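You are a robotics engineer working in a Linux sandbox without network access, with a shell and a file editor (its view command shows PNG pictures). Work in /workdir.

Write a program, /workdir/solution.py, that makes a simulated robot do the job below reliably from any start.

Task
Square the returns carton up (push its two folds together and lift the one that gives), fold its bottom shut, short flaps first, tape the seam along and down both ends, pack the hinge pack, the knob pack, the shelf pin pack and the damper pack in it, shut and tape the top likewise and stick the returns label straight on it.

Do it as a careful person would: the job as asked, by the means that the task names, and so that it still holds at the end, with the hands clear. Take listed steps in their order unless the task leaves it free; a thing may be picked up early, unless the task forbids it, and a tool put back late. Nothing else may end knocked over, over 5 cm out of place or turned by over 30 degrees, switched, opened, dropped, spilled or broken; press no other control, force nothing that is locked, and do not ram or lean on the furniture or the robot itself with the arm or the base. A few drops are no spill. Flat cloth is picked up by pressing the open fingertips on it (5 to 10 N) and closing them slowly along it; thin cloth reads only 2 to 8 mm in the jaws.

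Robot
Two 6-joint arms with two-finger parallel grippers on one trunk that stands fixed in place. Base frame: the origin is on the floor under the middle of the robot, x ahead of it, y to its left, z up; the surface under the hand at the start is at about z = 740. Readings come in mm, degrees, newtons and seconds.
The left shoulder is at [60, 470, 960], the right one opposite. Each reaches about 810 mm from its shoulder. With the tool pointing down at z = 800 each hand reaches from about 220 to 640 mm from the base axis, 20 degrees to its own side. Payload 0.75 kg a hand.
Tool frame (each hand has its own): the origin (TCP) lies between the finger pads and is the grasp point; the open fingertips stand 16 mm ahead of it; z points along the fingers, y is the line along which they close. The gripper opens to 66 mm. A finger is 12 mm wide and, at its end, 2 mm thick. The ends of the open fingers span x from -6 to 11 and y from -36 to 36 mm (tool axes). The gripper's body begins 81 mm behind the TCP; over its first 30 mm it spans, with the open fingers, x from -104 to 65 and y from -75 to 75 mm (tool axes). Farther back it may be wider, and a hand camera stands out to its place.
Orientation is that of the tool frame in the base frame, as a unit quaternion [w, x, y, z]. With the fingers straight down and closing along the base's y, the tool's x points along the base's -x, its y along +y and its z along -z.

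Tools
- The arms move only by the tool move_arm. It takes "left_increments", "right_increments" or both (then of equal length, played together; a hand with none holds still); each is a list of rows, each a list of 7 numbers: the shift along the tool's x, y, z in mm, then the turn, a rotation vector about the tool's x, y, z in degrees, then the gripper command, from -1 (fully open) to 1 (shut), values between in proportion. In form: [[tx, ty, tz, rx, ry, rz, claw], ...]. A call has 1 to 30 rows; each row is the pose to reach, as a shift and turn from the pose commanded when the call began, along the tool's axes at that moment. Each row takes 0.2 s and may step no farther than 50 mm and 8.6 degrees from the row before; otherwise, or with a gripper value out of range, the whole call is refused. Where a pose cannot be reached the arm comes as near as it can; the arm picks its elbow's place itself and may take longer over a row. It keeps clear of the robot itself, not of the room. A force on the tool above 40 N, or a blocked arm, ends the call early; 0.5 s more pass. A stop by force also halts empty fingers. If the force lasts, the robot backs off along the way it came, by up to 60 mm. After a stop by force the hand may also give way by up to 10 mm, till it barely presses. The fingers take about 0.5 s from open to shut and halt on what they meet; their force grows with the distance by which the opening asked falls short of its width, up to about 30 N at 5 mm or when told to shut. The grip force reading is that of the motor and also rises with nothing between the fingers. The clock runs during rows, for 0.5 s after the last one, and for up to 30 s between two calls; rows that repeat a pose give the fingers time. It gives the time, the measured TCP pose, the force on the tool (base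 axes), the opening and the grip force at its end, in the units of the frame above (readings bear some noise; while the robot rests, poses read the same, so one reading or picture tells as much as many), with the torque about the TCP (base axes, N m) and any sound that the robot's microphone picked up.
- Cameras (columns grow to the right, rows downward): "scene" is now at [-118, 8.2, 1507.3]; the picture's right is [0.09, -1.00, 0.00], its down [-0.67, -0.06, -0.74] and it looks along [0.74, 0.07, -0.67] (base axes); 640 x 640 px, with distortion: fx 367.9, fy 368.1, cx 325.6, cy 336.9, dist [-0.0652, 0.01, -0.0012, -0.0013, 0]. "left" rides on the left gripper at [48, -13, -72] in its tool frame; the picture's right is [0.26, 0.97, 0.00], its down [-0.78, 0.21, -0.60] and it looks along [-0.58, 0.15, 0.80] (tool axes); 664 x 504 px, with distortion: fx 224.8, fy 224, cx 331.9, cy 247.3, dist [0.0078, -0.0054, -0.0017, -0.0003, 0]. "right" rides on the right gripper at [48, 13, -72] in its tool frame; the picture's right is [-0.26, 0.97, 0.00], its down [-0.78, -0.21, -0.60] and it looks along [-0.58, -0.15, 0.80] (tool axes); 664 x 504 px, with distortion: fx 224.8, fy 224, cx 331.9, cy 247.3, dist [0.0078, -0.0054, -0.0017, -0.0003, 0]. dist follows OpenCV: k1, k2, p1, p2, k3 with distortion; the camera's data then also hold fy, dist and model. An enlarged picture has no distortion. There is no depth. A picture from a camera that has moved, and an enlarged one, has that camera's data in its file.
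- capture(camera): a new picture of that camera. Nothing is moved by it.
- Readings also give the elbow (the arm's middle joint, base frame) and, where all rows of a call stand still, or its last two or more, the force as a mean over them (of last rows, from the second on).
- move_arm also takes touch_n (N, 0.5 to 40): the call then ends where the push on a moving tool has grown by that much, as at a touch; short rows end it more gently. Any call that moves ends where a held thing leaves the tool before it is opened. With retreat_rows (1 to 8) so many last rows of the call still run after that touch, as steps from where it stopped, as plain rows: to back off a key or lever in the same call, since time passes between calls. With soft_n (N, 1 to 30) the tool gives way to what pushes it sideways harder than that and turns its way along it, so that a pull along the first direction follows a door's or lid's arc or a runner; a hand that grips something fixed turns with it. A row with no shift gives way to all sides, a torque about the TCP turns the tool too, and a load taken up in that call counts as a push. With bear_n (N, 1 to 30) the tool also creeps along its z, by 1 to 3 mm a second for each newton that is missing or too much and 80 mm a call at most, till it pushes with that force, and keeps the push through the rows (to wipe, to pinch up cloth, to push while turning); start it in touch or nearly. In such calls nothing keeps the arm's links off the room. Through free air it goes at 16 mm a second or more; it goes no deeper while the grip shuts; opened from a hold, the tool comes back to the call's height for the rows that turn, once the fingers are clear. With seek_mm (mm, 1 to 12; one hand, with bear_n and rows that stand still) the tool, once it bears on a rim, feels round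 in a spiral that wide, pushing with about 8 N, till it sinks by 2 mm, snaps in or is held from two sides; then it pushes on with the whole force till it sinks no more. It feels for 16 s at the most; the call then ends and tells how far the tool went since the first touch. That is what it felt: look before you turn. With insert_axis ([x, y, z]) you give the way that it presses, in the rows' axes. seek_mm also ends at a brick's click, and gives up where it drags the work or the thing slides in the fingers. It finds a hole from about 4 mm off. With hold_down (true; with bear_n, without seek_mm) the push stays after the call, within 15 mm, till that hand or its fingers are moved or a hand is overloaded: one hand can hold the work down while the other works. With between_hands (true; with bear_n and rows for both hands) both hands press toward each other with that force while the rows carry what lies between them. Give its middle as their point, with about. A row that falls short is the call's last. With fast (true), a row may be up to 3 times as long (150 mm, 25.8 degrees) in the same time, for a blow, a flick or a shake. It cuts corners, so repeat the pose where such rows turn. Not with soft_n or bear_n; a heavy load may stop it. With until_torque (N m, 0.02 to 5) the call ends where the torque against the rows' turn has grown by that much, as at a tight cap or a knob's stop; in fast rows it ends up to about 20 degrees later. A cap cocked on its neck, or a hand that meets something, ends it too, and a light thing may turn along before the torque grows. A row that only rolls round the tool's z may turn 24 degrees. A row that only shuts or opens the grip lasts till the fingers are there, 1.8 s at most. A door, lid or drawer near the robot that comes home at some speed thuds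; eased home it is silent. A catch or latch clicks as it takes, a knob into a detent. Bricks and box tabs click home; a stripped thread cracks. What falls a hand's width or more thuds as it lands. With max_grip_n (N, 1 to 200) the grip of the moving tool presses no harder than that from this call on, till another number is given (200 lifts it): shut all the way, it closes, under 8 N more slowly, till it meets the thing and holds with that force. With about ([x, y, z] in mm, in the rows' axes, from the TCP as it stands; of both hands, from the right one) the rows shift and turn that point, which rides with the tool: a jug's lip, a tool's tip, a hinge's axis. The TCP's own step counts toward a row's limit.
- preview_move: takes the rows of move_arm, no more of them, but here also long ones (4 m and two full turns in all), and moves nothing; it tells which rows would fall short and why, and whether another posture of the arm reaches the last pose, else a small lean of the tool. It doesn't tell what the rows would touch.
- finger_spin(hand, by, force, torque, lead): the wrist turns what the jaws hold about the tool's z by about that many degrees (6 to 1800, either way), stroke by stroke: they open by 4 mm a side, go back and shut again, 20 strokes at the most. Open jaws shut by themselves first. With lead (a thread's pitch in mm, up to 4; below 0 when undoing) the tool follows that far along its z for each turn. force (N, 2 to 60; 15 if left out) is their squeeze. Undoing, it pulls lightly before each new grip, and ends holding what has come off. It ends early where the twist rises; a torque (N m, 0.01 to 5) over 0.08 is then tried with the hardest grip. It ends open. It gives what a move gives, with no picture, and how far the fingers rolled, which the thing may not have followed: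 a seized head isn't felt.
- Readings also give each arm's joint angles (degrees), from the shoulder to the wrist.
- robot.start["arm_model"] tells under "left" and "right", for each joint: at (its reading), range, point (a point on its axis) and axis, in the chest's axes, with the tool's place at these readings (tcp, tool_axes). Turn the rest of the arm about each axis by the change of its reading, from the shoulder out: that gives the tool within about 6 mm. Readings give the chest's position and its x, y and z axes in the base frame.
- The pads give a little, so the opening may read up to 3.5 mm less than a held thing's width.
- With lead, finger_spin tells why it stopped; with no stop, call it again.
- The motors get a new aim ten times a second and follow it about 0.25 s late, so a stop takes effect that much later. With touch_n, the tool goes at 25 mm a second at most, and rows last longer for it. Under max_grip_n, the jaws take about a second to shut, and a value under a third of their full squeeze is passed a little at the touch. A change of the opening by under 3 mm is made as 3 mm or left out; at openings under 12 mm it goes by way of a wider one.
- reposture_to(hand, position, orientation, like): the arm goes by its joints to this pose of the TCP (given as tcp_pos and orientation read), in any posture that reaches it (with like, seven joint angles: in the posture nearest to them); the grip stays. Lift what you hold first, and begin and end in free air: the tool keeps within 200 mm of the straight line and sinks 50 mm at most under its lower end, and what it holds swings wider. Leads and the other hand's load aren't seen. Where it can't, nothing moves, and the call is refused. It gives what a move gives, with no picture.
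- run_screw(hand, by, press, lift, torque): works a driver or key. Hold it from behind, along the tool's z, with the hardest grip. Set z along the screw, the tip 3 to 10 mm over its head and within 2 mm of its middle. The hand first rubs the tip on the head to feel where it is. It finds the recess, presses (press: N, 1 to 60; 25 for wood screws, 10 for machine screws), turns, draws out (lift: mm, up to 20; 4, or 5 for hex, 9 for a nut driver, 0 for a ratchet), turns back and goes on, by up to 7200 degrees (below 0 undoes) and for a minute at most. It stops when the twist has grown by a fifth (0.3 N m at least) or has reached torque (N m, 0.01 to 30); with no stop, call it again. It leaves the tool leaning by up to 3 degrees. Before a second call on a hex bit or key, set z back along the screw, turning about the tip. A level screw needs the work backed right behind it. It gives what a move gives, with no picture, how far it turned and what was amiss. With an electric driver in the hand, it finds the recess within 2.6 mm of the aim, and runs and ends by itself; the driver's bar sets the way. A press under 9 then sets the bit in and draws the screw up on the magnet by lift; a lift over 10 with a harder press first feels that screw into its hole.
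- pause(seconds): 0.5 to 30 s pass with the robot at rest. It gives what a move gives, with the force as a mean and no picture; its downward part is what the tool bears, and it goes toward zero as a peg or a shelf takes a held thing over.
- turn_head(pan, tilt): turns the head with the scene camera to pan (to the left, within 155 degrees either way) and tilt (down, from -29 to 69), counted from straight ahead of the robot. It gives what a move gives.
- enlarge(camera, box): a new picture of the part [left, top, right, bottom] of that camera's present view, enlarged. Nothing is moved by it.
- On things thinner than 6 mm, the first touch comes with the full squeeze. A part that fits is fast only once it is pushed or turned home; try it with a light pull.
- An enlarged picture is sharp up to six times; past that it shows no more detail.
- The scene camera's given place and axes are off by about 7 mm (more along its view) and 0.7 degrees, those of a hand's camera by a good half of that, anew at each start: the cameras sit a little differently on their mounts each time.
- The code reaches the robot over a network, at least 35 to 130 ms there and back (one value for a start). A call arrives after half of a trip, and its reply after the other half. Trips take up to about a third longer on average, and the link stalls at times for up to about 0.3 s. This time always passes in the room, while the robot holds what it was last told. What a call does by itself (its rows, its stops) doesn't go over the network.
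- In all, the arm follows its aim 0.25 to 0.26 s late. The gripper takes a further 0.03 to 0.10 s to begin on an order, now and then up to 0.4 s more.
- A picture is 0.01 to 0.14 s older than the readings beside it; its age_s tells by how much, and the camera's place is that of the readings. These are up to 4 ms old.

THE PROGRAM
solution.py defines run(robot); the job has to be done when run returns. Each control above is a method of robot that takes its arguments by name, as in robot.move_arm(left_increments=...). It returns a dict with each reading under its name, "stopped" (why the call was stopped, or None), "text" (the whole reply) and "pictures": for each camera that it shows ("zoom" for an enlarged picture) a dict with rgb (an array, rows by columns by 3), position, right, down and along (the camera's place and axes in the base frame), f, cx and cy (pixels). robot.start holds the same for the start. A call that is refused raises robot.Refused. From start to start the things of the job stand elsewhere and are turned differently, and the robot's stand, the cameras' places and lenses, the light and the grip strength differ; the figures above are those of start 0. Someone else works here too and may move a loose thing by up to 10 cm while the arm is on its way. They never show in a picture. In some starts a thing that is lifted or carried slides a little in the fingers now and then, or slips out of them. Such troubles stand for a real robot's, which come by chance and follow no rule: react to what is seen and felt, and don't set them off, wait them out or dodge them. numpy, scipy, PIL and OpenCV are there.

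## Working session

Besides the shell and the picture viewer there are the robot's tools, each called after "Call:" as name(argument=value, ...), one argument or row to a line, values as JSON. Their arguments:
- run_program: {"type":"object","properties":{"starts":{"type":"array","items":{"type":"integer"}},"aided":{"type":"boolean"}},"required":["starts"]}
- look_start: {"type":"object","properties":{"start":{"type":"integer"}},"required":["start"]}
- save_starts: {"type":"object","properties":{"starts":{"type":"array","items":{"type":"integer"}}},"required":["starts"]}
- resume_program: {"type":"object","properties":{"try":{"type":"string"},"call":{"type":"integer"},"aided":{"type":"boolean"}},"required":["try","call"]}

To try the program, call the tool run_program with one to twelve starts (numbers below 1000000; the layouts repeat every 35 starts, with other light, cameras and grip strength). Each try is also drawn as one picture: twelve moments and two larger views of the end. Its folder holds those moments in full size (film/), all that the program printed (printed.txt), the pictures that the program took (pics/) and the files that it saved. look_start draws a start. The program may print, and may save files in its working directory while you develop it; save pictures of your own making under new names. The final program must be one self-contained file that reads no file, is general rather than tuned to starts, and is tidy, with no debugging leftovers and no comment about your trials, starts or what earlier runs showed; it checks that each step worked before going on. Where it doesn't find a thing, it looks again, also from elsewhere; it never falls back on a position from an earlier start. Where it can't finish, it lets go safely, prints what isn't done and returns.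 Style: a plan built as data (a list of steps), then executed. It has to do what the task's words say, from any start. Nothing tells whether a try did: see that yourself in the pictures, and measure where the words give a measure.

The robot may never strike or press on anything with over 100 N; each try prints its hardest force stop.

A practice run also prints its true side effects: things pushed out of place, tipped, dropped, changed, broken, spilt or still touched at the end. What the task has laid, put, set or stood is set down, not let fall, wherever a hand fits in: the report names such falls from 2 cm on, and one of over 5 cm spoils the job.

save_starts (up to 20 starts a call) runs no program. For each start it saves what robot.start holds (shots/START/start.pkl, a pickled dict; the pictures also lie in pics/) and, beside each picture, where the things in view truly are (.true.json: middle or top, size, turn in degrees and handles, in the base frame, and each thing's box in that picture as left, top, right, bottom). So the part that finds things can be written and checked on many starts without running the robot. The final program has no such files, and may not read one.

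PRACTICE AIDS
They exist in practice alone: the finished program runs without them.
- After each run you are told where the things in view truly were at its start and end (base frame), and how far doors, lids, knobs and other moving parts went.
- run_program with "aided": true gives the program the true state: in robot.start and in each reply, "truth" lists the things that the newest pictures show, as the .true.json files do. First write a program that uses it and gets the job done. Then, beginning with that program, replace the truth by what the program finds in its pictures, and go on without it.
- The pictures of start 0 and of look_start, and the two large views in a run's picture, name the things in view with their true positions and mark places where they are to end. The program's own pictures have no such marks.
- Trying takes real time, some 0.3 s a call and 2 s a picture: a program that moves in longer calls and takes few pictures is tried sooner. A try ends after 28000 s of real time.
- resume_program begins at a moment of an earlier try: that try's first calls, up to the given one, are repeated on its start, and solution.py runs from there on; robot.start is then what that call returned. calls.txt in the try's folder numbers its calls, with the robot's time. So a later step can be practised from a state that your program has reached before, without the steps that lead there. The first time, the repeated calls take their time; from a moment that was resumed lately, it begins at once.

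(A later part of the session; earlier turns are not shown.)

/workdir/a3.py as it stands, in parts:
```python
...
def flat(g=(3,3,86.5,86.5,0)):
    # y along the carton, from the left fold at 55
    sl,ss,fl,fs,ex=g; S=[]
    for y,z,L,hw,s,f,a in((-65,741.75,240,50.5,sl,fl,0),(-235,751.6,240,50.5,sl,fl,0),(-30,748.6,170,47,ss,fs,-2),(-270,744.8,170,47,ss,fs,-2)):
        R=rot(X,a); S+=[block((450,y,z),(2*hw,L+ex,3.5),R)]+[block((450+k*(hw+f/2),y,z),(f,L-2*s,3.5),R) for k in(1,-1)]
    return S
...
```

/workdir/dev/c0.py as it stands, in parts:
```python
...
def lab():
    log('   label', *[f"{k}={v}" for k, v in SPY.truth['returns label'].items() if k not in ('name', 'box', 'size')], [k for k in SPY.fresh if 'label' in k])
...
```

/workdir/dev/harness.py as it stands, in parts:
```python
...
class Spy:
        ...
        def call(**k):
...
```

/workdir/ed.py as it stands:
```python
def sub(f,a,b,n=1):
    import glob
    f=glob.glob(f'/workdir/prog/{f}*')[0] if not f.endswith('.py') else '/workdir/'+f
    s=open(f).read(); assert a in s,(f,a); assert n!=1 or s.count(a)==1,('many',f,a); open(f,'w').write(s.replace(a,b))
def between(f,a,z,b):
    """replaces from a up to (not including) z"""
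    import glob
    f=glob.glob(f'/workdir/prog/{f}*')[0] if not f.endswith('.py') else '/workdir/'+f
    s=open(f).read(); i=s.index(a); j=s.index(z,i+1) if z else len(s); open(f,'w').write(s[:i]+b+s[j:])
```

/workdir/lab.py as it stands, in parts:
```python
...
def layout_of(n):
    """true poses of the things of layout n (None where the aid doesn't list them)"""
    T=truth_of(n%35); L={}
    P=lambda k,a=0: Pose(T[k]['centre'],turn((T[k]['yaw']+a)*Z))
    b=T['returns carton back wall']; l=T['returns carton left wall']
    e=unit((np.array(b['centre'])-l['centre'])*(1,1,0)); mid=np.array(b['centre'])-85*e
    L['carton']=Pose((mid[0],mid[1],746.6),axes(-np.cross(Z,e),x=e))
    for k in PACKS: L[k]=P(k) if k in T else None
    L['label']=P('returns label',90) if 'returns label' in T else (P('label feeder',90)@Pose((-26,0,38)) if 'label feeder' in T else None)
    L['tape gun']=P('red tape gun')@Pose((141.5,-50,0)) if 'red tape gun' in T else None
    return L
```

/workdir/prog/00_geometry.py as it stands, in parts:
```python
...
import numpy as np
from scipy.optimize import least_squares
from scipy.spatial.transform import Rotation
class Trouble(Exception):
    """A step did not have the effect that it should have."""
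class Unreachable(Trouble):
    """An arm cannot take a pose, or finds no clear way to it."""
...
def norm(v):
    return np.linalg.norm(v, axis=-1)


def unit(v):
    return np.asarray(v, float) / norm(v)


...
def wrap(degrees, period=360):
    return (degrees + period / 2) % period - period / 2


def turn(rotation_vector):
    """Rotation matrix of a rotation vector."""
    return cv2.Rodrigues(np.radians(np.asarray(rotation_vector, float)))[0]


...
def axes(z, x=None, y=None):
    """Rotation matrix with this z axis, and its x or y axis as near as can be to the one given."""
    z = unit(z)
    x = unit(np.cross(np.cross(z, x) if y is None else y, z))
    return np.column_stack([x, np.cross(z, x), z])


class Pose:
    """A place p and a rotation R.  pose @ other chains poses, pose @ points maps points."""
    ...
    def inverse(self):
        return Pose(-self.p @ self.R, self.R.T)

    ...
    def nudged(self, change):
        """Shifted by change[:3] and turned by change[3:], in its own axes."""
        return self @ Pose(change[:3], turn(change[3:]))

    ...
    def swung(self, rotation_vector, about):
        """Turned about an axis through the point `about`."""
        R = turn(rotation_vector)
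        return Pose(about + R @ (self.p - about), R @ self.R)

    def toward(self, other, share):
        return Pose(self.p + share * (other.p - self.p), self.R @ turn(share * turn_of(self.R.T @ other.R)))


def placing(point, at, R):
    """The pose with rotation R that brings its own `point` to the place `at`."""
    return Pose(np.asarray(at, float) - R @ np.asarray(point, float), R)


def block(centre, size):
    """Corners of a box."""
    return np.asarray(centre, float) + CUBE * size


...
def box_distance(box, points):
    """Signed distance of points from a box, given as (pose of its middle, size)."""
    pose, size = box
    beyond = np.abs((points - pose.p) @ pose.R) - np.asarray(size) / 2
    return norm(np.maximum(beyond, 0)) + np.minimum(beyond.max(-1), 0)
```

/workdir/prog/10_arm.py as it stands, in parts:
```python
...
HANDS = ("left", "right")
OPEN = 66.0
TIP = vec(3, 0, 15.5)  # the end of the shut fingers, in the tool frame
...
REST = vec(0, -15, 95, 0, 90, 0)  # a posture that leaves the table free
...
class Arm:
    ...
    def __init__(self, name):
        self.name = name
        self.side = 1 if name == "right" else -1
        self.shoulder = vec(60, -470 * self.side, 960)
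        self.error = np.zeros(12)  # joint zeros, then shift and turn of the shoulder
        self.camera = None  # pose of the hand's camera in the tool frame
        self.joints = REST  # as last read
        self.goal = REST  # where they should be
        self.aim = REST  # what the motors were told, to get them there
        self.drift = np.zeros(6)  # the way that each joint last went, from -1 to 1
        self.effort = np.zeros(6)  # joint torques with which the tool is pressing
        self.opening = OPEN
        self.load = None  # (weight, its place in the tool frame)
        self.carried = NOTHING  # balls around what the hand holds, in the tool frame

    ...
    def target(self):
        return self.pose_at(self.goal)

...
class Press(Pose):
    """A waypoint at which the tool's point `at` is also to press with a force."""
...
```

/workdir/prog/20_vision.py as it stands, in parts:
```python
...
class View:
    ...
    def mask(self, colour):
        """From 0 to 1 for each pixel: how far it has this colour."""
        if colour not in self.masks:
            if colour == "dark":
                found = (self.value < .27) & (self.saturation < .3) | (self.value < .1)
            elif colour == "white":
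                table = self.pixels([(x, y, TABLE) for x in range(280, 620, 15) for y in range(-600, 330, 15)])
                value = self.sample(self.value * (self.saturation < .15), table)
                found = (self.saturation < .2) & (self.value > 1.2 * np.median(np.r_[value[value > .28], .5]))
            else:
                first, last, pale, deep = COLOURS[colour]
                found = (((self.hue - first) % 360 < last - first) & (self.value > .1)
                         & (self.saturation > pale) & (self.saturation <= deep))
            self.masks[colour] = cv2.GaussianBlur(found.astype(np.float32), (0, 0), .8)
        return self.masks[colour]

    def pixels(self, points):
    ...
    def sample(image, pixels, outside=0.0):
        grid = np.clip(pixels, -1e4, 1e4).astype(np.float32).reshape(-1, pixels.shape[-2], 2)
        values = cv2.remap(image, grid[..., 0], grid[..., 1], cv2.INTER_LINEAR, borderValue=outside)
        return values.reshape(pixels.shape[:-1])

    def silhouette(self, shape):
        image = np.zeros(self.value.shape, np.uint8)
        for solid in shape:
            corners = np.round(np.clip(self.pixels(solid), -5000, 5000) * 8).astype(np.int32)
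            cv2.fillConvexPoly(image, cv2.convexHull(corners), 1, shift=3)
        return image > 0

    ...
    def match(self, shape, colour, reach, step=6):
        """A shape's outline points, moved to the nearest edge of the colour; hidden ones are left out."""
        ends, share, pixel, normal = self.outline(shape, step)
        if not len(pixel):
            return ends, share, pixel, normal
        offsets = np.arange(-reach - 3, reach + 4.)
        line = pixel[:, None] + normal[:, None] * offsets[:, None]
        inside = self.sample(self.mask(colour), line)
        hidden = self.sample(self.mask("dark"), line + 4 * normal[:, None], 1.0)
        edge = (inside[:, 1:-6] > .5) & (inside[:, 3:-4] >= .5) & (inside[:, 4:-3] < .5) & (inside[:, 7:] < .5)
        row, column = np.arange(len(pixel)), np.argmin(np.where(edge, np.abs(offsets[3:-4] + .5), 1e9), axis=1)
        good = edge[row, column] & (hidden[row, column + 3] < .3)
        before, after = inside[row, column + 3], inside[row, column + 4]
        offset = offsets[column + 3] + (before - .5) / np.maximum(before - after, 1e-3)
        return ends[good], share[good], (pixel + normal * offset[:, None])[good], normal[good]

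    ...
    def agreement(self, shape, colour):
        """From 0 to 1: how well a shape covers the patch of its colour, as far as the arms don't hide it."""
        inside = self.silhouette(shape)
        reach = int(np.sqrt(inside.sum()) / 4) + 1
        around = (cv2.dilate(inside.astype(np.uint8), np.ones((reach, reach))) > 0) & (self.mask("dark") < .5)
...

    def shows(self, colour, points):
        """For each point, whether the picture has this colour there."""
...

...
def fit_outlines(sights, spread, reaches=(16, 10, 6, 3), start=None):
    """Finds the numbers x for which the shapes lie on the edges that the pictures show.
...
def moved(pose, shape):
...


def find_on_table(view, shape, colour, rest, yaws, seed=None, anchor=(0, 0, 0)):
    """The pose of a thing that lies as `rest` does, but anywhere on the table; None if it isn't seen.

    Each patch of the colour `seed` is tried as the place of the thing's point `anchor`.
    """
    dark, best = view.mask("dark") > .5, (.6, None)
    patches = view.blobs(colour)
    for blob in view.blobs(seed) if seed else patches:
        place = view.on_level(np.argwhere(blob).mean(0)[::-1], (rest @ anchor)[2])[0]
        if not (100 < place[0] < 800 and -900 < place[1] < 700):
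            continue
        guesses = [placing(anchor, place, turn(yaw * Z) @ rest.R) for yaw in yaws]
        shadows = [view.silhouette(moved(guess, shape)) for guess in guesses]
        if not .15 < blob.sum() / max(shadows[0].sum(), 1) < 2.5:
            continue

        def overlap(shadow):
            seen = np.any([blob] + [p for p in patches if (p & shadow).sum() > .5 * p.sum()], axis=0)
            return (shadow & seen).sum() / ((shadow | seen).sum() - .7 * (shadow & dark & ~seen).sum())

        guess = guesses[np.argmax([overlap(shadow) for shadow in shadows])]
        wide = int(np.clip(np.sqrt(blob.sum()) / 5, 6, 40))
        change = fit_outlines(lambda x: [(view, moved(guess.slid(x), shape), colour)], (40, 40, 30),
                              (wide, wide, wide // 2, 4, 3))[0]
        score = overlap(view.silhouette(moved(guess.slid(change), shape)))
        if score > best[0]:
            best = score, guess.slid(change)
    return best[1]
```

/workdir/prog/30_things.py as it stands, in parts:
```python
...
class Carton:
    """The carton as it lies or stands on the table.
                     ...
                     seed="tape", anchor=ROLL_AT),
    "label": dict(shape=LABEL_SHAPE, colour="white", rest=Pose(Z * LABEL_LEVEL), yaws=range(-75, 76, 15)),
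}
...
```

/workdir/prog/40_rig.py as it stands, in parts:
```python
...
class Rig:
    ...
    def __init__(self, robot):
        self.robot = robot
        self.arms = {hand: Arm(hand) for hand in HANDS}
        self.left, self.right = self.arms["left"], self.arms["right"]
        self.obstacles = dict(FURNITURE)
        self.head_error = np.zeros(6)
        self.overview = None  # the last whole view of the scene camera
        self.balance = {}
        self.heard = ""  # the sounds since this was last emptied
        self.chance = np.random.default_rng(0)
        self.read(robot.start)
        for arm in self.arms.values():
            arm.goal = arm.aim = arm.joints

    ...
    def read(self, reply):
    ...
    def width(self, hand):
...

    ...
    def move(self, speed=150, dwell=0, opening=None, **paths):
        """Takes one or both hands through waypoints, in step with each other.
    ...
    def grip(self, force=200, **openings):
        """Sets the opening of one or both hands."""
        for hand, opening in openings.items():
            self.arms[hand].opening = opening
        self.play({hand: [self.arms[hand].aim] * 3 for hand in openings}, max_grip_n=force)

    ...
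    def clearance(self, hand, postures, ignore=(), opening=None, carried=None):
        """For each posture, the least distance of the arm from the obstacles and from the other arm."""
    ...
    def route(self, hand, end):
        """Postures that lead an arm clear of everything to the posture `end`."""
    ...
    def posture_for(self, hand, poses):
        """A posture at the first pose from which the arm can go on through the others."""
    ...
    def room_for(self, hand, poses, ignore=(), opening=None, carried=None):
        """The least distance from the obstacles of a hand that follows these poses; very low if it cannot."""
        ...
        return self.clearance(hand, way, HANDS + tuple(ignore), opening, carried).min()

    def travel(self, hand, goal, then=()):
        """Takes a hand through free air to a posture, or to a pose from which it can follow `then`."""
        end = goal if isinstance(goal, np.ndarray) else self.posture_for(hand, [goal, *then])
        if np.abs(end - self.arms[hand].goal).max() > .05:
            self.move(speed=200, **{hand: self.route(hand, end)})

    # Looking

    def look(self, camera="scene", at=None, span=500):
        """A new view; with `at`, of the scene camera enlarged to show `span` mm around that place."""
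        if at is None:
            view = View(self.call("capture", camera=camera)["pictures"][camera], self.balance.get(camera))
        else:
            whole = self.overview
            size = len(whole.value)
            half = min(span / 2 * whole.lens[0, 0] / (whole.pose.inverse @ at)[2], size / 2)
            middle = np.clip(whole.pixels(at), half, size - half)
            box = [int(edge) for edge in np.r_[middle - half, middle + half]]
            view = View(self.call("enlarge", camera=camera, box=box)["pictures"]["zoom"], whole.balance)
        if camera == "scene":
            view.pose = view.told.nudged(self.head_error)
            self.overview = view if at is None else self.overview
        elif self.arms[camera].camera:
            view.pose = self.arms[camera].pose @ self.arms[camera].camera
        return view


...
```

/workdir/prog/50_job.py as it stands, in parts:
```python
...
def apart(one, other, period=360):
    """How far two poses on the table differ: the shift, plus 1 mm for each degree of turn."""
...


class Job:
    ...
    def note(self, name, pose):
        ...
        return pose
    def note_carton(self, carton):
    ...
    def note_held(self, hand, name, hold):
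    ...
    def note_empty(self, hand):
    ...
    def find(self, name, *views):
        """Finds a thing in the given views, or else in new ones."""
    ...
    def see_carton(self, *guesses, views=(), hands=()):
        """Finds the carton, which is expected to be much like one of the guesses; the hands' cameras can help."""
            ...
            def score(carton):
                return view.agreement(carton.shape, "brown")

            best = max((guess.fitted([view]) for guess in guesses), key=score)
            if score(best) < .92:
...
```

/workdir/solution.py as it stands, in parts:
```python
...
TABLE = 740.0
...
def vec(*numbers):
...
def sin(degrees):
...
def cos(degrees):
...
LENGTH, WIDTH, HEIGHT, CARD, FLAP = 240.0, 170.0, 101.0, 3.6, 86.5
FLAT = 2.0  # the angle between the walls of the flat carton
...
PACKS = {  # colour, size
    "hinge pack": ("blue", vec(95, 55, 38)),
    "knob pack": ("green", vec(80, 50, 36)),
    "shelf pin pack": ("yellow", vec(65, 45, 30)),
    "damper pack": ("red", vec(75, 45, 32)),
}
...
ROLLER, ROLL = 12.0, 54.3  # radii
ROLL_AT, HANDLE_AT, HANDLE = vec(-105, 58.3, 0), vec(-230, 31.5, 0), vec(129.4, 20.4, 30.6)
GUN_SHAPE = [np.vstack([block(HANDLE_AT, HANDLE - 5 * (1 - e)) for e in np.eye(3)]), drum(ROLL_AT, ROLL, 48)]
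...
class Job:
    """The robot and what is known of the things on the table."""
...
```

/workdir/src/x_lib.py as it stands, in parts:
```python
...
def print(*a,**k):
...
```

View /workdir/my/m.png

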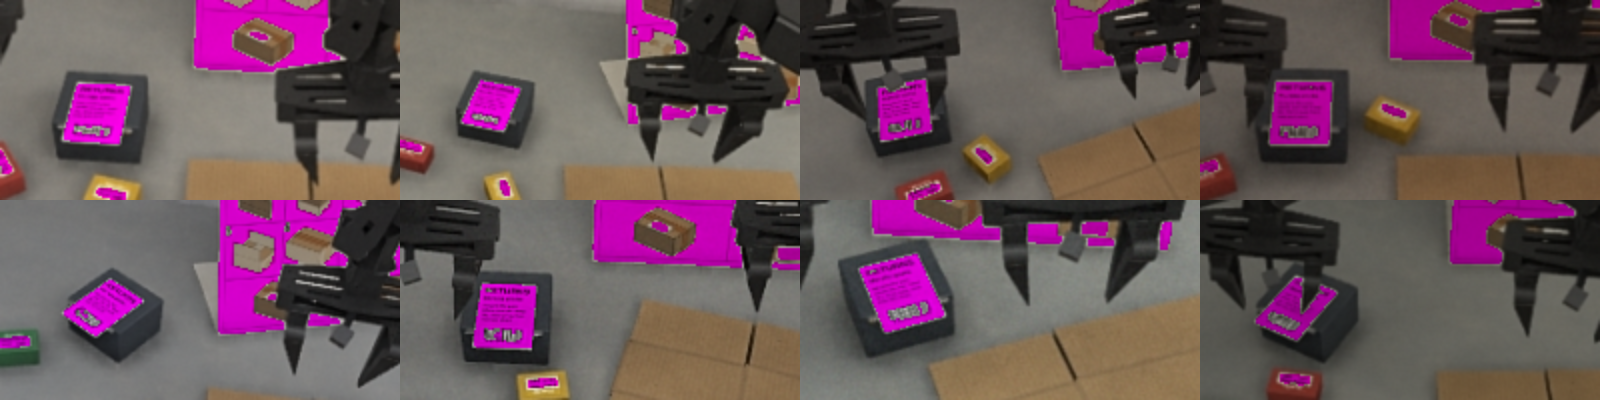

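```bash
cd /workdir && python3 - <<'E'
from ed import *
sub('20','''value[value > .28], .5]))
''','''value[value > .28], .5]))
                found = binary_fill_holes(found)
''')
sub('00','from scipy.optimize','from scipy.ndimage import binary_fill_holes\nfrom scipy.optimize')
sub('20',"(hidden[row, column + 3] < .3)",'((hidden[row, column + 3] < .3) | (colour == "white"))')
sub('20',"seed=None, anchor=(0, 0, 0)):","seed=None, anchor=(0, 0, 0), dim=()):")
sub('20','''point `anchor`.
''','''point `anchor`.
    The picture has to be dim at the thing's points `dim`.
''')
between('20','''        score = overlap(view.sil''','''    return best[1]''','''        pose = guess.slid(change)
        score = overlap(view.silhouette(moved(pose, shape)))
        if score > best[0] and (not dim or view.sample(view.value, view.pixels(pose @ dim), 1.0).max() < .42):
            best = score, pose
''')
sub('30','yaws=range(-75, 76, 15)),','yaws=range(-75, 76, 15),\n                  dim=[(10, -49, 0), (10, 49, 0), (71, 0, 0)]),')
E
cat > prog/60_carry.py <<'E'
# ------------------------------------------------------------ carrying packs

ENDS = {"left": -1, "right": 1}  # the end of the carton at which each hand works
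PILES = {  # for each pack: where it goes along the carton, and the pack under it
    "hinge pack": (-51, None), "knob pack": (51, None),
    "shelf pin pack": (-45, "hinge pack"), "damper pack": (49, "knob pack"),
}
PACK_GRIP = 15


def both(rig, way, **options):
    """Moves both hands at once; way(end) gives the waypoints for the hand at that end."""
    rig.move(**{hand: way(end) for hand, end in ENDS.items()}, **options)


def take_stations(rig, way):
    """Brings each hand through free air to the first of its waypoints."""
    for hand, end in ENDS.items():
        first, *rest = way(end)
        rig.travel(hand, first, rest)


def leaning(degrees):
    """A tool that points down and by so much toward +x, with its housing on the upper side."""
    return turn(-degrees * Y) @ np.diag([-1., 1, -1])


def in_order(cost, *choices):
    """All combinations of the choices, the cheapest first."""
    return sorted(product(*choices), key=lambda choice: cost(*choice))


def pack_opening(name):
    return min(PACKS[name][1][1] + 16, OPEN)


def ways_to_take(job, name):
    """The ways (hand, hold, pose above the grasp) in which a pack can be lifted, the plainest first."""
    rig, place, size = job.rig, job.places[name], PACKS[name][1]
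    for hand, flip, lean, offset, skew, slant in in_order(
            lambda hand, flip, lean, offset, skew, slant: abs(lean - 5) + 1.5 * abs(offset) + 4 * abs(skew) + 9 * slant,
            HANDS, (0, 180), (-45, -30, -15, 0, 8, 16, 24, 36, 48), (0, -10, 10, -20, 20), (0, -12, 12, -24, 24), (0, 1)):
        hold = placing(3 * X, (offset, 0, size[2] / 2 - 7), turn((flip + skew) * Z) @ leaning(lean))
        grasp = place @ hold
        above = grasp + 60 * Z if not slant else grasp + 25 * Z - 60 * grasp.R[:, 2]
        if rig.room_for(hand, [above, grasp], [name], pack_opening(name)) > 3:
            hold = Pose(hold.p, turn(-skew * Z) @ hold.R)  # the jaws turn the pack straight
            if room_with(job, hand, name, hold, [grasp + 4 * Z, above]) > 3:
                yield hand, hold, grasp, above


def room_with(job, hand, name, hold, poses):
    balls = LOADS[name][2]
    return job.rig.room_for(hand, poses, [name], pack_opening(name), np.c_[hold.inverse @ balls[:, :3], balls[:, 3]])


def plan_carry(job, name, goals, height):
    """A way to take a pack, with the first of the goals on which it can then be set down from a height."""
    for hand, hold, grasp, above in ways_to_take(job, name):
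        for goal in goals:
            if room_with(job, hand, name, hold, [goal @ hold + height * Z, goal @ hold + 7 * Z]) > 6:
                return hand, hold, grasp, above, goal, height
    return None


def carry(job, name, hand, hold, grasp, above, goal, height):
    """Takes a pack and sets it down."""
    rig, size = job.rig, PACKS[name][1]
    rig.travel(hand, above, [grasp], opening=pack_opening(name))
    before = job.places[name]
    now = job.find(name, rig.look(hand))
    if apart(before, now, 180) > 16 or norm(rig.arms[hand].target.p - above.p) > 1:
        raise Trouble(f"the {name} has been moved")
    rig.move(speed=90, dwell=1, **{hand: grasp + (now.p - before.p)})
    rig.grip(PACK_GRIP, **{hand: 0})
    if abs(rig.width(hand) - size[1]) > 8:
        raise Trouble(f"the {hand} hand has missed the {name}")
    job.note_held(hand, name, hold)
    rig.move(speed=100, **{hand: [rig.arms[hand].target + 8 * Z, above]})
    rig.travel(hand, goal @ hold + height * Z, [goal @ hold])
    if rig.width(hand) < size[1] - 12:
        raise Trouble(f"the {name} has slipped out")
    set_down(job, hand, goal, height)


def set_down(job, hand, goal, height):
    """Lowers a held pack on to its goal, lets go and rises again."""
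    rig, (name, hold) = job.rig, job.held[hand]
    rig.move(speed=110, dwell=1, **{hand: goal @ hold + 2 * Z})
    job.note_empty(hand)
    rig.grip(**{hand: pack_opening(name)})
    job.note(name, goal)
    rig.move(**{hand: goal @ hold + height * Z})


def footprint(name, pose):
    return pose @ LOADS[name][2][:, :3]


def gap_to(boxes, points):
    return min((box_distance(box, points).min() for box in boxes), default=np.inf)


def work_area(job):
    """The room that the carton and the low parts of the hands will need."""
    return [(Pose((job.spots["bench"].p[0], -150, TABLE)), (250, 540, 200)),
            (Pose((job.spots["bench"].p[0] + 20, -290, TABLE)), (430, 580, 200))]


def free_places(job, name, xs, ys, keep_out=()):
    """Poses for a pack on a grid, well clear of all else."""
    others = [box for key, boxes in job.rig.obstacles.items() if key not in (name, "table") for box in boxes]
    places = (Pose((x, y, TABLE + PACKS[name][1][2] / 2), turn(yaw * Z)) for y, x, yaw in product(ys, xs, (-90, -45, 0)))
    return [pose for pose in places if gap_to(keep_out, footprint(name, pose)) > 6
            and gap_to(others, footprint(name, pose)) > 28]


def park(job, names):
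    """Moves one of these packs out of the work area, or else to where the left hand can take it over."""
    for xs, ys, keep_out in ((range(315, 590, 20), range(290, 140, -20), work_area(job)),
                             (range(315, 520, 25), range(150, -110, -25), ())):
        for name in names:
            way = plan_carry(job, name, free_places(job, name, xs, ys, keep_out), 60)
            if way:
                carry(job, name, *way)
                return job.find(name, job.rig.look(way[0]))
    raise Unreachable(f"there is no way to move the {names[0]} aside")


def make_room(job):
    for _ in range(2 * len(PACKS)):
        in_the_way = [name for name in PACKS if gap_to(work_area(job), footprint(name, job.places[name])) < 0]
        if not in_the_way:
            return
        park(job, sorted(in_the_way, key=lambda name: -job.places[name].p[1]))
    raise Trouble("packs still lie in the way")


def pack(job, name):
    rig, (along, under) = job.rig, PILES[name]
    colour, size = PACKS[name]
    seat = Pose((along, 0, CARD - HEIGHT / 2 + size[2] / 2 + (PACKS[under][1][2] if under else 0)))
    for _ in range(3):
        way = plan_carry(job, name, [job.see_carton().pose @ seat], 205 - (PACKS[under][1][2] if under else 0))
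        if way:
            break
        park(job, [name])
    else:
        raise Unreachable(f"there is no way to put the {name} in the carton")
    carry(job, name, *way)
    job.packed[name] = seat
    inside = rig.look(way[0]).silhouette([job.carton.pose @ block((0, 0, 0), (LENGTH, WIDTH, HEIGHT))])
    if np.sum(rig.last_view.mask(colour)[inside]) < 150:
        del job.packed[name]
        raise Trouble(f"the {name} is not to be seen in the carton")
E
cat > prog/70_carton.py <<'E'
# ------------------------------------------------------- erecting the carton

NEAR, FAR = -1, 1  # the carton's long sides


def from_end(end, pitch, roll=0):
    """A tool that comes from one end of the carton, pointing down by `pitch`; with no roll its housing is below."""
    up = vec(-end * sin(pitch), 0, cos(pitch))
    return axes((-end * cos(pitch), 0, -sin(pitch)), x=up * cos(roll) - Y * sin(roll))


def feel_level(rig, hand, pose):
    """By how much the fingertips are higher than in this pose when they rest on what is under them."""
    for depth in (2.5, 5, 7.5, 10):
        rig.move(speed=60, dwell=1, **{hand: pose - depth * Z})
        height = (rig.arms[hand].pose @ TIP - pose @ TIP)[2]
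        if height > 1.8 - depth:
            return height
    raise Trouble(f"the {hand} hand feels nothing under it")


def see_lying(job):
    return job.see_carton(*(job.carton.but(corner=corner) for corner in (FLAT, 35, 65, 90)))


def draw_near(job):
    """Slides the flat carton, under the right hand's fingertips, to where both hands reach its folds."""
    rig = job.rig
    for _ in range(4):
        pose = job.see_carton().pose
        shift = (job.spots["turning"].p + 10 * X - pose @ (-WIDTH / 2 * X)) * (1, 1, 0)
        if norm(shift) < 25:
            return
        touch = placing(TIP, (*pose.p[:2], TABLE + 2 * CARD), leaning(0))
        rig.travel("right", touch + 50 * Z, [touch, touch + shift], opening=OPEN)
        rig.move(right=touch + 10 * Z)
        touch += feel_level(rig, "right", touch) * Z
        rig.move(speed=70, right=[Press(touch, -7 * Z), Press(touch + shift, 3.5 * unit(shift) - 7 * Z)])
        rig.move(speed=100, right=[touch + shift, touch + shift + 80 * Z])
    raise Trouble("the flat carton does not come along")


def square_up(job):
    """Pushes the two folds together, lifts the one that gives, and bends the walls a little past square."""
    rig, carton = job.rig, see_lying(job)
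    along = carton.pose.R[:, 0]
    fold = carton.pose.p - along * (LENGTH + WIDTH * cos(carton.corner)) / 2
    base = Pose((*fold[:2], TABLE), turn(carton.pose.yaw * Z))
    stop = base @ placing(TIP, -5 * X, leaning(23))

    def lifter(corner):
        return base @ placing(TIP, (LENGTH + 8 + WIDTH * cos(corner), 0, WIDTH * sin(corner) - 4), axes(-Z, x=X))

    def backing(corner):
        return base @ placing(TIP, (51.4 * cos(corner) / sin(corner) - 6, 0, 55), leaning(60))

    def push(corner):
        return along * min(16, 300 * (LENGTH + WIDTH * cos(corner)) / (LENGTH * WIDTH * sin(corner)))

    def opened(corner):
        return carton.but(pose=carton.pose + along * WIDTH / 2 * (cos(corner) - cos(carton.corner)), corner=corner)

    first = min(max(carton.corner, FLAT), 62)
    beside = {"left": stop - 14 * along, "right": lifter(first) + 20 * along}
    for hand, opening in (("left", 40), ("right", 50)):
        rig.travel(hand, beside[hand] + 45 * Z, [beside[hand]], opening=opening)
    if apart(job.see_carton().pose, carton.pose) > 12:
        raise Trouble("the carton has been moved")
    rig.move(speed=100, left=beside["left"] + 6 * Z, right=beside["right"] + 4 * Z)
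    stop += (feel_level(rig, "left", beside["left"]) + 1) * Z
    level = feel_level(rig, "right", beside["right"] - 2 * Z) * Z if first < 5 else 0 * Z
    rig.move(speed=60, left=[stop - 14 * along, stop], right=[beside["right"] + level, lifter(first) + level])
    for corners, speed, dwell in (([first], 50, 2), ([4, 7, 12], 15, 0), ([18, 22, 26, 30, 35, 42, 50, 62], 50, 0)):
        corners = [max(corner, first) for corner in corners]
        rig.move(speed=speed, dwell=dwell, left=[Press(stop, .8 * push(corner)) for corner in corners],
                 right=[Press(lifter(corner) + level, -push(corner)) for corner in corners])
    rig.move(speed=80, left=stop - 10 * along + 5 * Z, right=lifter(62))
    if job.see_carton(opened(62), opened(FLAT)).corner < 40:
        raise Trouble("the fold has not come up")
    rig.move(left=[backing(90), backing(62)])
    corners = np.linspace(62, 112, 7)
    rig.move(speed=70, dwell=12, left=[Press(backing(corner), 1.4 * push(corner)) for corner in corners],
             right=[Press(lifter(corner), -1.4 * push(corner)) for corner in corners])
    corners = np.linspace(112, 90, 4)
    rig.move(speed=70, left=[backing(corner) - 6 * along for corner in corners],
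             right=[lifter(corner) + 3 * along for corner in corners])
    if abs(job.see_carton(opened(90)).corner - 90) > 15:
        raise Trouble("the carton has not come square")


def swing_over(job, hands, poses, force):
    """Lifts the carton between the hands, takes it through the poses and sets it down on the bench."""
    rig = job.rig
    end = Pose((*job.spots["bench"].p[:2], poses[-1].p[2]), poses[-1].R)
    lifted = [pose + 15 * Z for pose in poses + [end]]

    def clamp(pose, side):
        return Press(hands(pose, side), -side * force * pose.R[:, 0])

    both(rig, lambda side: [hands(poses[0], side), clamp(poses[0], side)], speed=60, dwell=2)
    both(rig, lambda side: [clamp(pose, side) for pose in lifted], speed=110)
    both(rig, lambda side: clamp(end, side), speed=40)
    both(rig, lambda side: hands(end, side), speed=40)
    both(rig, lambda side: hands(end, side) + 55 * side * end.R[:, 0], speed=90)


def stand_up(job):
    """Clamps the squared carton by its end walls and stands it on its top flaps."""
    rig, start, spot = job.rig, job.carton.pose, job.spots["turning"]

    def hands(pose, end):
        return pose @ placing(TIP, (end * END, 34, 10), from_end(end, 0))

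    rig.grip(right=0)
    rig.move(opening=OPEN, left=[rig.left.target - 15 * start.R[:, 0] + 60 * Z, hands(start, -1) - 10 * start.R[:, 0]])
    rig.move(right=[start @ placing(TIP, (END + 2, 68, 10), axes((-1, -1, 0), x=Z)), hands(start, 1) + 34 * Z])
    rig.move(speed=40, opening=OPEN, right=hands(start, 1))
    poses = []
    for tilt in range(0, 91, 10):
        slid = start.slid(np.r_[(spot.p - start.p)[:2], spot.yaw - start.yaw] * tilt / 90)
        poses.append(Pose((*slid.p[:2], TABLE + SIDE * cos(tilt) + (HEIGHT / 2 + FLAP) * sin(tilt)), slid.R @ turn(-tilt * X)))
    swing_over(job, hands, poses, 9)
    job.see_carton(Carton(job.spots["bench"], 82), hands=HANDS)


def turn_over(job):
    """Turns the carton upright: the left hand is the pivot, the right one rolls it."""
    rig, carton = job.rig, job.see_carton()
    start = carton.pose

    def hands(pose, end):
        R = pose.R @ from_end(1, 16 * pose.R[2, 2]) if end > 0 else start.R @ from_end(-1, 20, 180)
        return placing(TIP, pose @ vec(end * (END + 1), 0, -18), R)

    poses = [Pose((*start.p[:2], TABLE + SIDE * sin(tilt) + max((HEIGHT / 2 + FLAP) * cos(tilt), -TOP * cos(tilt))),
                  start.R @ turn(tilt * X)) for tilt in range(0, 181, 10)]
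    rig.grip(left=0, right=OPEN)
    take_stations(rig, lambda end: [hands(start, end) + 40 * end * start.R[:, 0]] + [hands(pose, end) for pose in poses])
    swing_over(job, hands, poses, 10)
    job.see_carton(Carton(job.spots["bench"], 180 - carton.corner, lower=90), hands=HANDS)


def shove(job, spot):
    """Slides the carton to a spot, with the open fingers on two opposite corners."""
    rig = job.rig

    def at_corner(pose, end, gap=0, force=0):
        out = end * vec(cos(25), -sin(25), 0)
        tip = end * vec(END - OPEN / 2 * sin(25), OPEN / 2 * cos(25) - SIDE, 0) + 20 * Z + (gap + 2) * out
        return Press(pose @ placing(TIP, tip, turn(-25 * Z) @ from_end(end, 25, 180)),
                     -force * end * pose.R @ vec(cos(35), -sin(35), 0))

    job.see_carton()
    for _ in range(3):
        start, goal = job.carton.pose, job.carton.but(pose=job.spots[spot])
        poses = [start.toward(goal.pose, k / 6) for k in range(7)]
        rig.grip(left=OPEN, right=OPEN)
        take_stations(rig, lambda end: [at_corner(start, end, 40)] + [at_corner(pose, end) for pose in poses])
        force = 6 if job.packed else 3
        both(rig, lambda end: at_corner(start, end, 0, force), speed=60)
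        both(rig, lambda end: [at_corner(pose, end, 0, force) for pose in poses], speed=100)
        both(rig, lambda end: at_corner(goal.pose, end, 50), speed=80)
        if apart(job.see_carton(goal, hands=HANDS).pose, goal.pose) < 25:
            return
    raise Trouble("the carton does not slide to where it should")


# --------------------------------------------------------------------- flaps

def on_flap(pose, out, fold, R, reach, gap, force):
    """Fingertips, with the rotation R, on the flap at the side `out` of the carton, when it is folded so far."""
    hinge = out * (LENGTH / 2, WIDTH / 2, 0) + Z * (HEIGHT / 2 - CARD * abs(out[0]))
    normal = out * cos(fold) + Z * sin(fold)
    tip = hinge + reach * (Z * cos(fold) - out * sin(fold)) + (CARD + gap) * normal
    return Press(pose @ placing(TIP, tip, R), -force * pose.R @ normal)


def fold_short_flaps(job):
    """Pushes both short flaps in, half way first and then flat."""
    rig = job.rig

    def pushing(end, fold, force=0, gap=0):
        return on_flap(job.carton.pose, end * X, fold, from_end(end, min(fold, 72)), 48, gap, force)

    job.see_carton()
    rig.grip(left=OPEN, right=OPEN)
    take_stations(rig, lambda end: [pushing(end, 0, gap=35), pushing(end, 45), pushing(end, 95)])
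    both(rig, lambda end: [pushing(end, 0), pushing(end, 5, 4)], speed=50, dwell=2)
    both(rig, lambda end: [pushing(end, fold, 7) for fold in range(15, 66, 10)], speed=70)
    both(rig, lambda end: [pushing(end, 45), pushing(end, 15)])
    job.see_carton(job.carton.but(upper=vec(0, 30, 0, 30)))
    both(rig, lambda end: [pushing(end, fold, 5 * (fold > 40)) for fold in range(20, 96, 15)], speed=80, dwell=4)
    both(rig, lambda end: [pushing(end, fold) for fold in (80, 60, 40)] + [pushing(end, 30, gap=70)], speed=110)
    if job.see_carton(job.carton.but(upper=vec(0, 50, 0, 50)), job.carton.but(upper=0), hands=HANDS).upper[1::2].min() < 20:
        raise Trouble("a short flap still stands up")


def crease_long_flap(job, side):
    """Each hand holds its short flap down with one finger and rolls the other finger over the long flap."""
    rig, pose = job.rig, job.carton.pose

    def fork(end, along, height, roll=0, force=0, opening=OPEN):
        R = from_end(end, 31, roll * side)
        finger = TIP + end * side * Y * (opening / 2 + 1)
        return Press(pose @ placing(finger, (end * along, side * 33, HEIGHT / 2 + height), R), -force * Z, finger)

    def way_in(end):
        return [fork(end, 175, 45), fork(end, 135, 45), fork(end, 102, 30)]

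    def rolled(end, rolls, opening=OPEN):
        return [fork(end, 92, -roll / 40, roll, 12, opening) for roll in rolls]

    rig.grip(10, left=OPEN, right=OPEN)
    take_stations(rig, lambda end: way_in(end) + rolled(end, (0, 45, 90)))
    both(rig, way_in, speed=100)
    both(rig, lambda end: [fork(end, 95, 12, force=3), *rolled(end, [0])], speed=50)
    both(rig, lambda end: rolled(end, range(15, 91, 15)), speed=80)
    both(rig, lambda end: rolled(end, [90], 30), speed=12, opening=30)
    rig.call("pause", seconds=6)
    both(rig, lambda end: rolled(end, [90]), speed=15, opening=OPEN)
    both(rig, lambda end: rolled(end, (75, 60)) + [fork(end, 92, 0, 60), fork(end, 135, 12, 60), fork(end, 175, 35, 60)],
         speed=80)
    flaps = np.maximum(job.carton.upper, vec(42 * (side == NEAR), 86, 42 * (side == FAR), 86))
    if job.see_carton(job.carton.but(upper=flaps), job.carton, hands=HANDS).upper[1 + side] < 22:
        raise Trouble("the long flap still stands up")


def press_long_flaps(job):
    """Presses both long flaps shut, so that they stay low enough for one hand to hold."""
    rig, pose = job.rig, job.carton.pose

    def pressing(end, fold, force=0, gap=0):
        R = turn(-45 * (end > 0) * np.interp(fold, (20, 90), (1, .3)) * Z) @ from_end(end, 42, 180)
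        return on_flap(pose @ Pose(6 * end * X), -end * Y, fold, R, 62, gap + 2.4, force)

    rig.grip(left=0, right=0)
    take_stations(rig, lambda end: [pressing(end, 42, gap=15) + 50 * Z + 40 * end * pose.R[:, 0], pressing(end, 90)])
    both(rig, lambda end: [pressing(end, 42, gap=25)])
    both(rig, lambda end: [pressing(end, 42, 1.5)] + [pressing(end, fold, 3.5) for fold in range(50, 91, 8)], speed=60)
    rig.call("pause", seconds=5)
    height = max((pose.inverse @ arm.pose @ TIP)[2] for arm in rig.arms.values())
    both(rig, lambda end: [pressing(end, fold) for fold in (75, 60, 45)]
         + [pressing(end, 40) + 40 * Z, pressing(end, 40) + 40 * Z + 130 * end * pose.R[:, 0]], speed=110)
    job.see_carton(job.carton.but(upper=vec(52, 89, 52, 89)), hands=HANDS)
    if height > TOP + 14:
        raise Trouble("the long flaps do not go flat")
E
cat > prog/80_tape.py <<'E'
# ---------------------------------------------------------------------- tape

GRIP_POINT = vec(3, 0, 4)  # where the gun's handle lies between the pads


def gun_hold(lean):
    """The tool's pose in the gun's frame, leaning back along the handle."""
    return placing(GRIP_POINT, (-182, HANDLE_AT[1], -8), leaning(-lean) @ turn(180 * Z) @ turn(2 * lean * Y))


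def take_gun(job):
    """Lifts the gun by its handle, lets it settle in the fingers and sees how it then lies there."""
    rig, home = job.rig, job.find("tape gun")
    rig.travel("right", home @ gun_hold(28) + 80 * Z, [home @ gun_hold(28)], opening=44)
    above = rig.right.target
    if apart(job.find("tape gun", rig.look("right")), home) > 20 or norm(rig.right.target.p - above.p) > 1:
        raise Trouble("the tape gun has been moved")
    job.note("tape gun", home)
    rig.move(speed=80, dwell=1, right=home @ gun_hold(28))
    rig.grip(right=0)
    if abs(rig.width("right") - HANDLE[1]) > 6:
        raise Trouble("the right hand has missed the tape gun's handle")
    job.note_held("right", "tape gun", gun_hold(28))
    rig.move(speed=80, dwell=3, right=home @ gun_hold(28) + 120 * Z)
    rig.grip(15, right=0)
    rig.call("pause", seconds=1)
    rig.grip(right=0)
    see_gun_in_hand(job, gun_hold(48))


def see_gun_in_hand(job, hold):
    rig = job.rig
    views = [rig.look(at=rig.right.pose @ hold.inverse @ ROLL_AT, span=450), rig.look("right")]

    def shape(change):
        return moved(rig.right.pose @ hold.nudged(change).inverse, GUN_SHAPE)

    change, edges, _ = fit_outlines(lambda x: [(view, shape(x), "warm") for view in views],
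                                    (4, 1, 4, 1.5, 12, 4), (40, 24, 12, 6, 3))
    if edges < 30:
        raise Trouble("the tape gun does not lie in the hand as it should")
    job.note_held("right", "tape gun", hold.nudged(change))


def put_gun_back(job):
    rig, home = job.rig, job.places["tape gun"]
    pose = home @ gun_hold(35)
    rig.travel("right", pose + 110 * Z, [pose])
    rig.move(speed=60, right=[pose + 45 * Z, pose])
    job.note_empty("right")
    rig.move(right=pose)
    rig.grip(right=44)
    job.note("tape gun", home)
    rig.move(right=pose + 90 * Z)


def run_gun(job):
    """Rolls the tape up the far end, along the seam and down the near end, while the left hand holds the flaps."""
    rig, pose, hold = job.rig, job.carton.pose, job.held["right"][1]

    def roller(x, z, tilt, force=(0, 0, 0)):
        gun, grip = Pose((x, 0, z), axes(-Y, x=cos(tilt) * X - sin(tilt) * Z)), hold @ GRIP_POINT
        weight, middle, _ = LOADS["tape gun"]
        moment = (np.cross(grip, gun.R.T @ force)[2] - weight * np.cross(middle - grip, gun.R[2])[2]) / 1000
        give = np.sign(moment) * max(abs(moment) - .65, 0) * 9  # the handle pries the jaws open by this angle
        return Press(pose @ gun @ hold.swung(-give * Z, grip), pose.R @ vec(*force), hold.inverse.p)

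    def roll(*place, speed=40, **left):
        rig.move(speed=speed, right=roller(*place), **left)

    end, top, tail = END + ROLLER, TOP + ROLLER, -4
    on_seam = pose @ placing(TIP, (-70, 0, TOP), leaning(32))
    beside = pose @ placing(TIP, (-40, 60, TOP), axes((.5, -.87, -1.05), x=Z))
    rig.travel("left", on_seam + 75 * Z, [on_seam], opening=OPEN)
    rig.move(speed=60, dwell=1, left=Press(on_seam, -16 * Z))
    if (pose.inverse @ rig.left.pose @ TIP)[2] > TOP + 10:
        raise Trouble("the flaps do not go flat")
    job.note_carton(job.carton.but(upper=90))

    rig.travel("right", roller(end + 45, 30, 90), [roller(0, top, 75), roller(-end, 0, 38)])
    roll(end + 14, tail, 96, speed=100)
    roll(end, tail, 96)
    roll(end, tail, 96, (-7.5, 0, 0), left=Press(on_seam, pose.R @ (3, 0, -20)))
    roll(end, 42, 96, (-7.5, 0, 1))
    roll(end + 1.5, 44, 94, left=Press(on_seam, -18 * Z))
    rig.move(speed=40, right=[roller(end, top + 5, 90), roller(112, top + 5, 88)])
    roll(112, top, 88, (0, 0, -9))
    roll(30, top, 86, (-1.2, 0, -9))

    rig.move(speed=80, left=[on_seam, on_seam + pose.R @ (-20, 0, 50)])
    rig.travel("left", beside + 50 * Z, [beside], opening=0)
    rig.move(speed=60, left=[beside, Press(beside, -18 * Z)])
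    roll(-114, top, 68, (-1.2, 0, -9))
    rig.move(speed=40, right=[roller(-114, top + 4, 60), roller(-end - 5, top + 4, 42), roller(-end - 5, 38, 36)])
    roll(-end, 38, 35, (8, 0, 0), left=Press(beside, pose.R @ (-3, 0, -18)))
    roll(-end, tail, 35, (8, 0, -1))

    rig.heard = ""
    for tilt in (42, 47, 51, 55, 59):  # tips the blade into the tape
        if "snap" not in rig.heard:
            roll(-END - max(ROLLER, 29 * sin(tilt - 24.4)), tail, tilt, (6, 0, 0))
    roll(-end - 10, tail, 50, left=Press(beside, -18 * Z))
    rig.move(speed=80, right=[roller(-end - 45, 0, 56), roller(-end - 45, 60, 60) - 170 * pose.R[:, 1]])
    rig.move(left=[beside, beside + pose.R @ (0, 40, 60)])


def check_tape(job):
    rig, pose = job.rig, job.see_carton().pose
    seam = [(x, y, TOP) for x in range(-114, 115, 6) for y in (-7, 7)]
    tails = {end: [(end * END, y, z) for z in range(22, 48, 5) for y in (-7, 7)] for end in ENDS.values()}
    near = rig.last_view
    rig.travel("right", pose @ Pose((190, -30, 60), axes((-.2, .3, -1), x=X)))
    for part, view, points in (("seam", near, seam), ("near end", near, tails[-1]), ("far end", rig.look("right"), tails[1])):
        if view.shows("tape", pose @ points).mean() < .85:
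            raise Trouble(f"the tape does not cover the {part}")


def tape(job):
    take_gun(job)
    job.see_carton()
    run_gun(job)
    put_gun_back(job)
    check_tape(job)


# --------------------------------------------------------------------- label

def label_ways(job):
    """The ways to bring the label from the feeder to the carton: hand, hold, tool poses at the feeder, goal."""
    rig, source = job.rig, job.places["label"]
    for hand, pitch, side, flap in product(HANDS, (27, 33, 40), (1, -1), (NEAR, FAR)):
        end = ENDS[hand]
        hold = placing((3, 0, 9), -48 * X, axes((cos(pitch), 0, -sin(pitch)), x=side * end * Y))
        goal = job.carton.pose @ Pose((0, 44 * flap, TOP), turn((90 + 90 * end) * Z))
        way = [source @ (hold + shift) for shift in ((-35, 0, 15), (-20, 0, 0), (0, 0, 0), (-100, 0, 50))]
        if (rig.room_for(hand, way, ["label"], 34) > 6
                and rig.room_for(hand, [goal @ hold + 50 * Z, goal @ hold + 4 * Z], ["carton"], 0) > 6):
            yield hand, hold, way, goal


def see_label(job, near):
    """The label's pose, if it is seen about there."""
    view = job.rig.look(at=near.p, span=330)
    pose = near.slid(fit_outlines(lambda x: [(view, moved(near.slid(x), LABEL_SHAPE), "white")],
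                                  (15, 15, 10), (40, 20, 8, 3))[0])
    return pose if view.agreement(moved(pose, LABEL_SHAPE), "white") > .7 else None


def stick_label(job):
    rig = job.rig
    job.see_carton()
    for name, shift in (("turning", 0), ("aside", (-40, -70, 0))):
        if not next(label_ways(job), None):
            job.spots[name] = job.spots["turning"] + shift
            shove(job, name)
    for hand in HANDS:
        rig.travel(hand, REST)
    source = job.find("label")
    hand, hold, way, goal = next(label_ways(job), [None] * 4)
    if not hand:
        raise Unreachable("no hand can take the label")
    other = "left" if hand == "right" else "right"

    rig.travel(hand, way[0], way[1:], opening=34)
    rig.move(speed=40, **{hand: way[1:3]})
    rig.grip(**{hand: 0})
    rig.move(speed=35, **{hand: way[3]})
    job.note_held(hand, "label", hold)
    rig.travel(hand, goal @ hold + 50 * Z, [goal @ hold])
    rig.move(speed=60, **{hand: goal @ hold + 25 * Z})
    seen = see_label(job, goal + 25 * Z)
    if not seen:
        raise Trouble("the label is not in the fingers")
    hold = seen.inverse @ rig.arms[hand].target
    rig.move(speed=40, **{hand: [goal @ hold + 25 * Z, goal @ hold + 4 * Z]})

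    def dab(x, height, force=0):
        return Press(goal @ placing(TIP, (x, 0, height), from_end(1, 72 if other == "right" else 35, 180)), -force * Z)

    rig.travel(other, dab(40, 40), opening=44)
    rig.move(speed=50, **{other: [dab(40, 2), dab(40, 0, 12)]})
    rig.grip(**{hand: 10})
    job.note_empty(hand)
    rig.move(speed=30, **{hand: goal @ (hold + (-30, 0, 10))})
    rig.move(**{hand: goal @ (hold + (-130, 0, 40)), other: [dab(40, 2), dab(40, 15)]})
    for x in (0, -40):
        rig.move(speed=70, dwell=2, **{other: [dab(x, 15), dab(x, 2), dab(x, 0, 12)]})
        rig.move(**{other: [dab(x, 2), dab(x, 15)]})
    rig.move(**{other: dab(150, 70)})
    seen = see_label(job, goal)
    if not seen or abs(wrap(seen.yaw - goal.yaw)) > 6:
        raise Trouble("the label does not lie straight on the carton")
E
cat > prog/90_plan.py <<'E'
# ------------------------------------------------------------------ the plan

def clear_hands(job):
    """Puts down what the hands hold and takes the arms out of the way."""
    rig = job.rig
    for hand, arm in rig.arms.items():
        name, hold = job.held.get(hand, (None, None))
        if name != "label" and rig.width(hand) < 10:
            job.note_empty(hand)
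        away = arm.target - 40 * arm.target.R[:, 2] + 25 * Z
        if hand not in job.held and rig.clearance(hand, arm.goal)[0] < 15 and np.isfinite(rig.room_for(hand, [arm.target, away])):
            rig.move(speed=80, opening=max(arm.opening, min(rig.width(hand) + 14, OPEN)), **{hand: [arm.target, away]})
    for hand, (name, hold) in list(job.held.items()):
        if name == "tape gun":
            put_gun_back(job)
        elif name in PACKS:
            rig.travel(hand, job.places[name] @ hold + 60 * Z)
            set_down(job, hand, job.places[name], 60)
    for hand in HANDS:
        rig.travel(hand, REST)


def closing(end):
    return [
        (f"fold the short flaps of the {end} in", fold_short_flaps),
        (f"fold the far long flap of the {end} over them", crease_long_flap, FAR),
        (f"fold the near long flap of the {end} over them", crease_long_flap, NEAR),
        (f"press the {end} shut", press_long_flaps),
        (f"turn the {end}'s seam toward the tape gun", shove, "taping"),
        (f"tape the {end}", tape),
    ]


PLAN = [  # what is done, the function that does and checks it, and its arguments
    ("look the table over", survey),
    ("make room for the carton", make_room),
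    ("draw the flat carton within reach", draw_near),
    ("square the carton up", square_up),
    ("stand it bottom up", stand_up),
    *closing("bottom"),
    ("slide it to where it can be turned over", shove, "turning"),
    ("turn it upright", turn_over),
    *[(f"pack the {name}", pack, name) for name in PACKS],
    *closing("top"),
    ("stick the label on", stick_label),
    ("take the hands away", clear_hands),
]
ATTEMPTS = 3


def carry_out(job, title, action, *arguments):
    """Does one step, anew after trouble; tells whether it worked."""
    for _ in range(ATTEMPTS):
        try:
            action(job, *arguments)
            return True
        except (Trouble, job.rig.robot.Refused) as trouble:
            print(f"{title}: {trouble}")
        try:
            clear_hands(job)
        except (Trouble, job.rig.robot.Refused) as trouble:
            print(f"letting go: {trouble}")
    return False


def run(robot):
    job = Job(robot)
    for number, step in enumerate(PLAN):
        if not carry_out(job, *step):
            print("Not done:", "; ".join(title for title, *_ in PLAN[number:]))
            return
    print("Done.")
E
python3 - <<'E'
from ed import *
between('40','    def travel(self','    # Looking','''    def travel(self, hand, goal, then=(), opening=None):
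        """Takes a hand through free air to a posture, or to a pose from which it can follow `then`."""
        arm = self.arms[hand]
        end = goal if isinstance(goal, np.ndarray) else self.posture_for(hand, [goal, *then])
        if np.abs(end - arm.goal).max() > .05 or opening not in (None, arm.opening):
            self.move(speed=200, opening=opening, **{hand: self.route(hand, end)})

''')
sub('40','''        return view

''','''        self.last_view = view
        return view

''')
sub('40','''        self.balance = {}
''','''        self.last_view = None
''')
sub('40',', self.balance.get(camera))',')')
sub('80','leaning(-lean) @ turn(180 * Z) @ turn(2 * lean * Y)','leaning(lean) @ turn(180 * Z)')
sub('40','''        for hand, opening in openings.items():
            self.arms[hand].opening = opening
''','''        if all((self.arms[hand].opening, self.arms[hand].squeeze) == (openings[hand], force) for hand in openings):
            return
        for hand, opening in openings.items():
            self.arms[hand].opening, self.arms[hand].squeeze = opening, force
''')
sub('10','''        self.opening = OPEN
''','''        self.opening, self.squeeze = OPEN, 200
''')
E
python3 - <<'E'
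exec(open('/workdir/lab.py').read())
print(np.abs(gun_hold(28).R-np.diag([1., -1, -1]) @ turn(28 * Y)).max(), np.abs(leaning(32)-axes(X * sin(32) - Z * cos(32), x=-X)).max())
for s in (-1,1):
  for side in (-1,1):
    pitch,roll=31,40*side
    up = vec(-s * sin(pitch), 0, cos(pitch)); R=from_end(s,pitch,roll); o=Y * cos(roll) + up * sin(roll)
    print(s,side,-side*R.T@o)
E
```

```text
1.2246467991473532e-16 0.0
-1 -1 [-0. -1.  0.]
-1 1 [-0.  1.  0.]
1 -1 [-0.  1.  0.]
1 1 [-0. -1.  0.]
```

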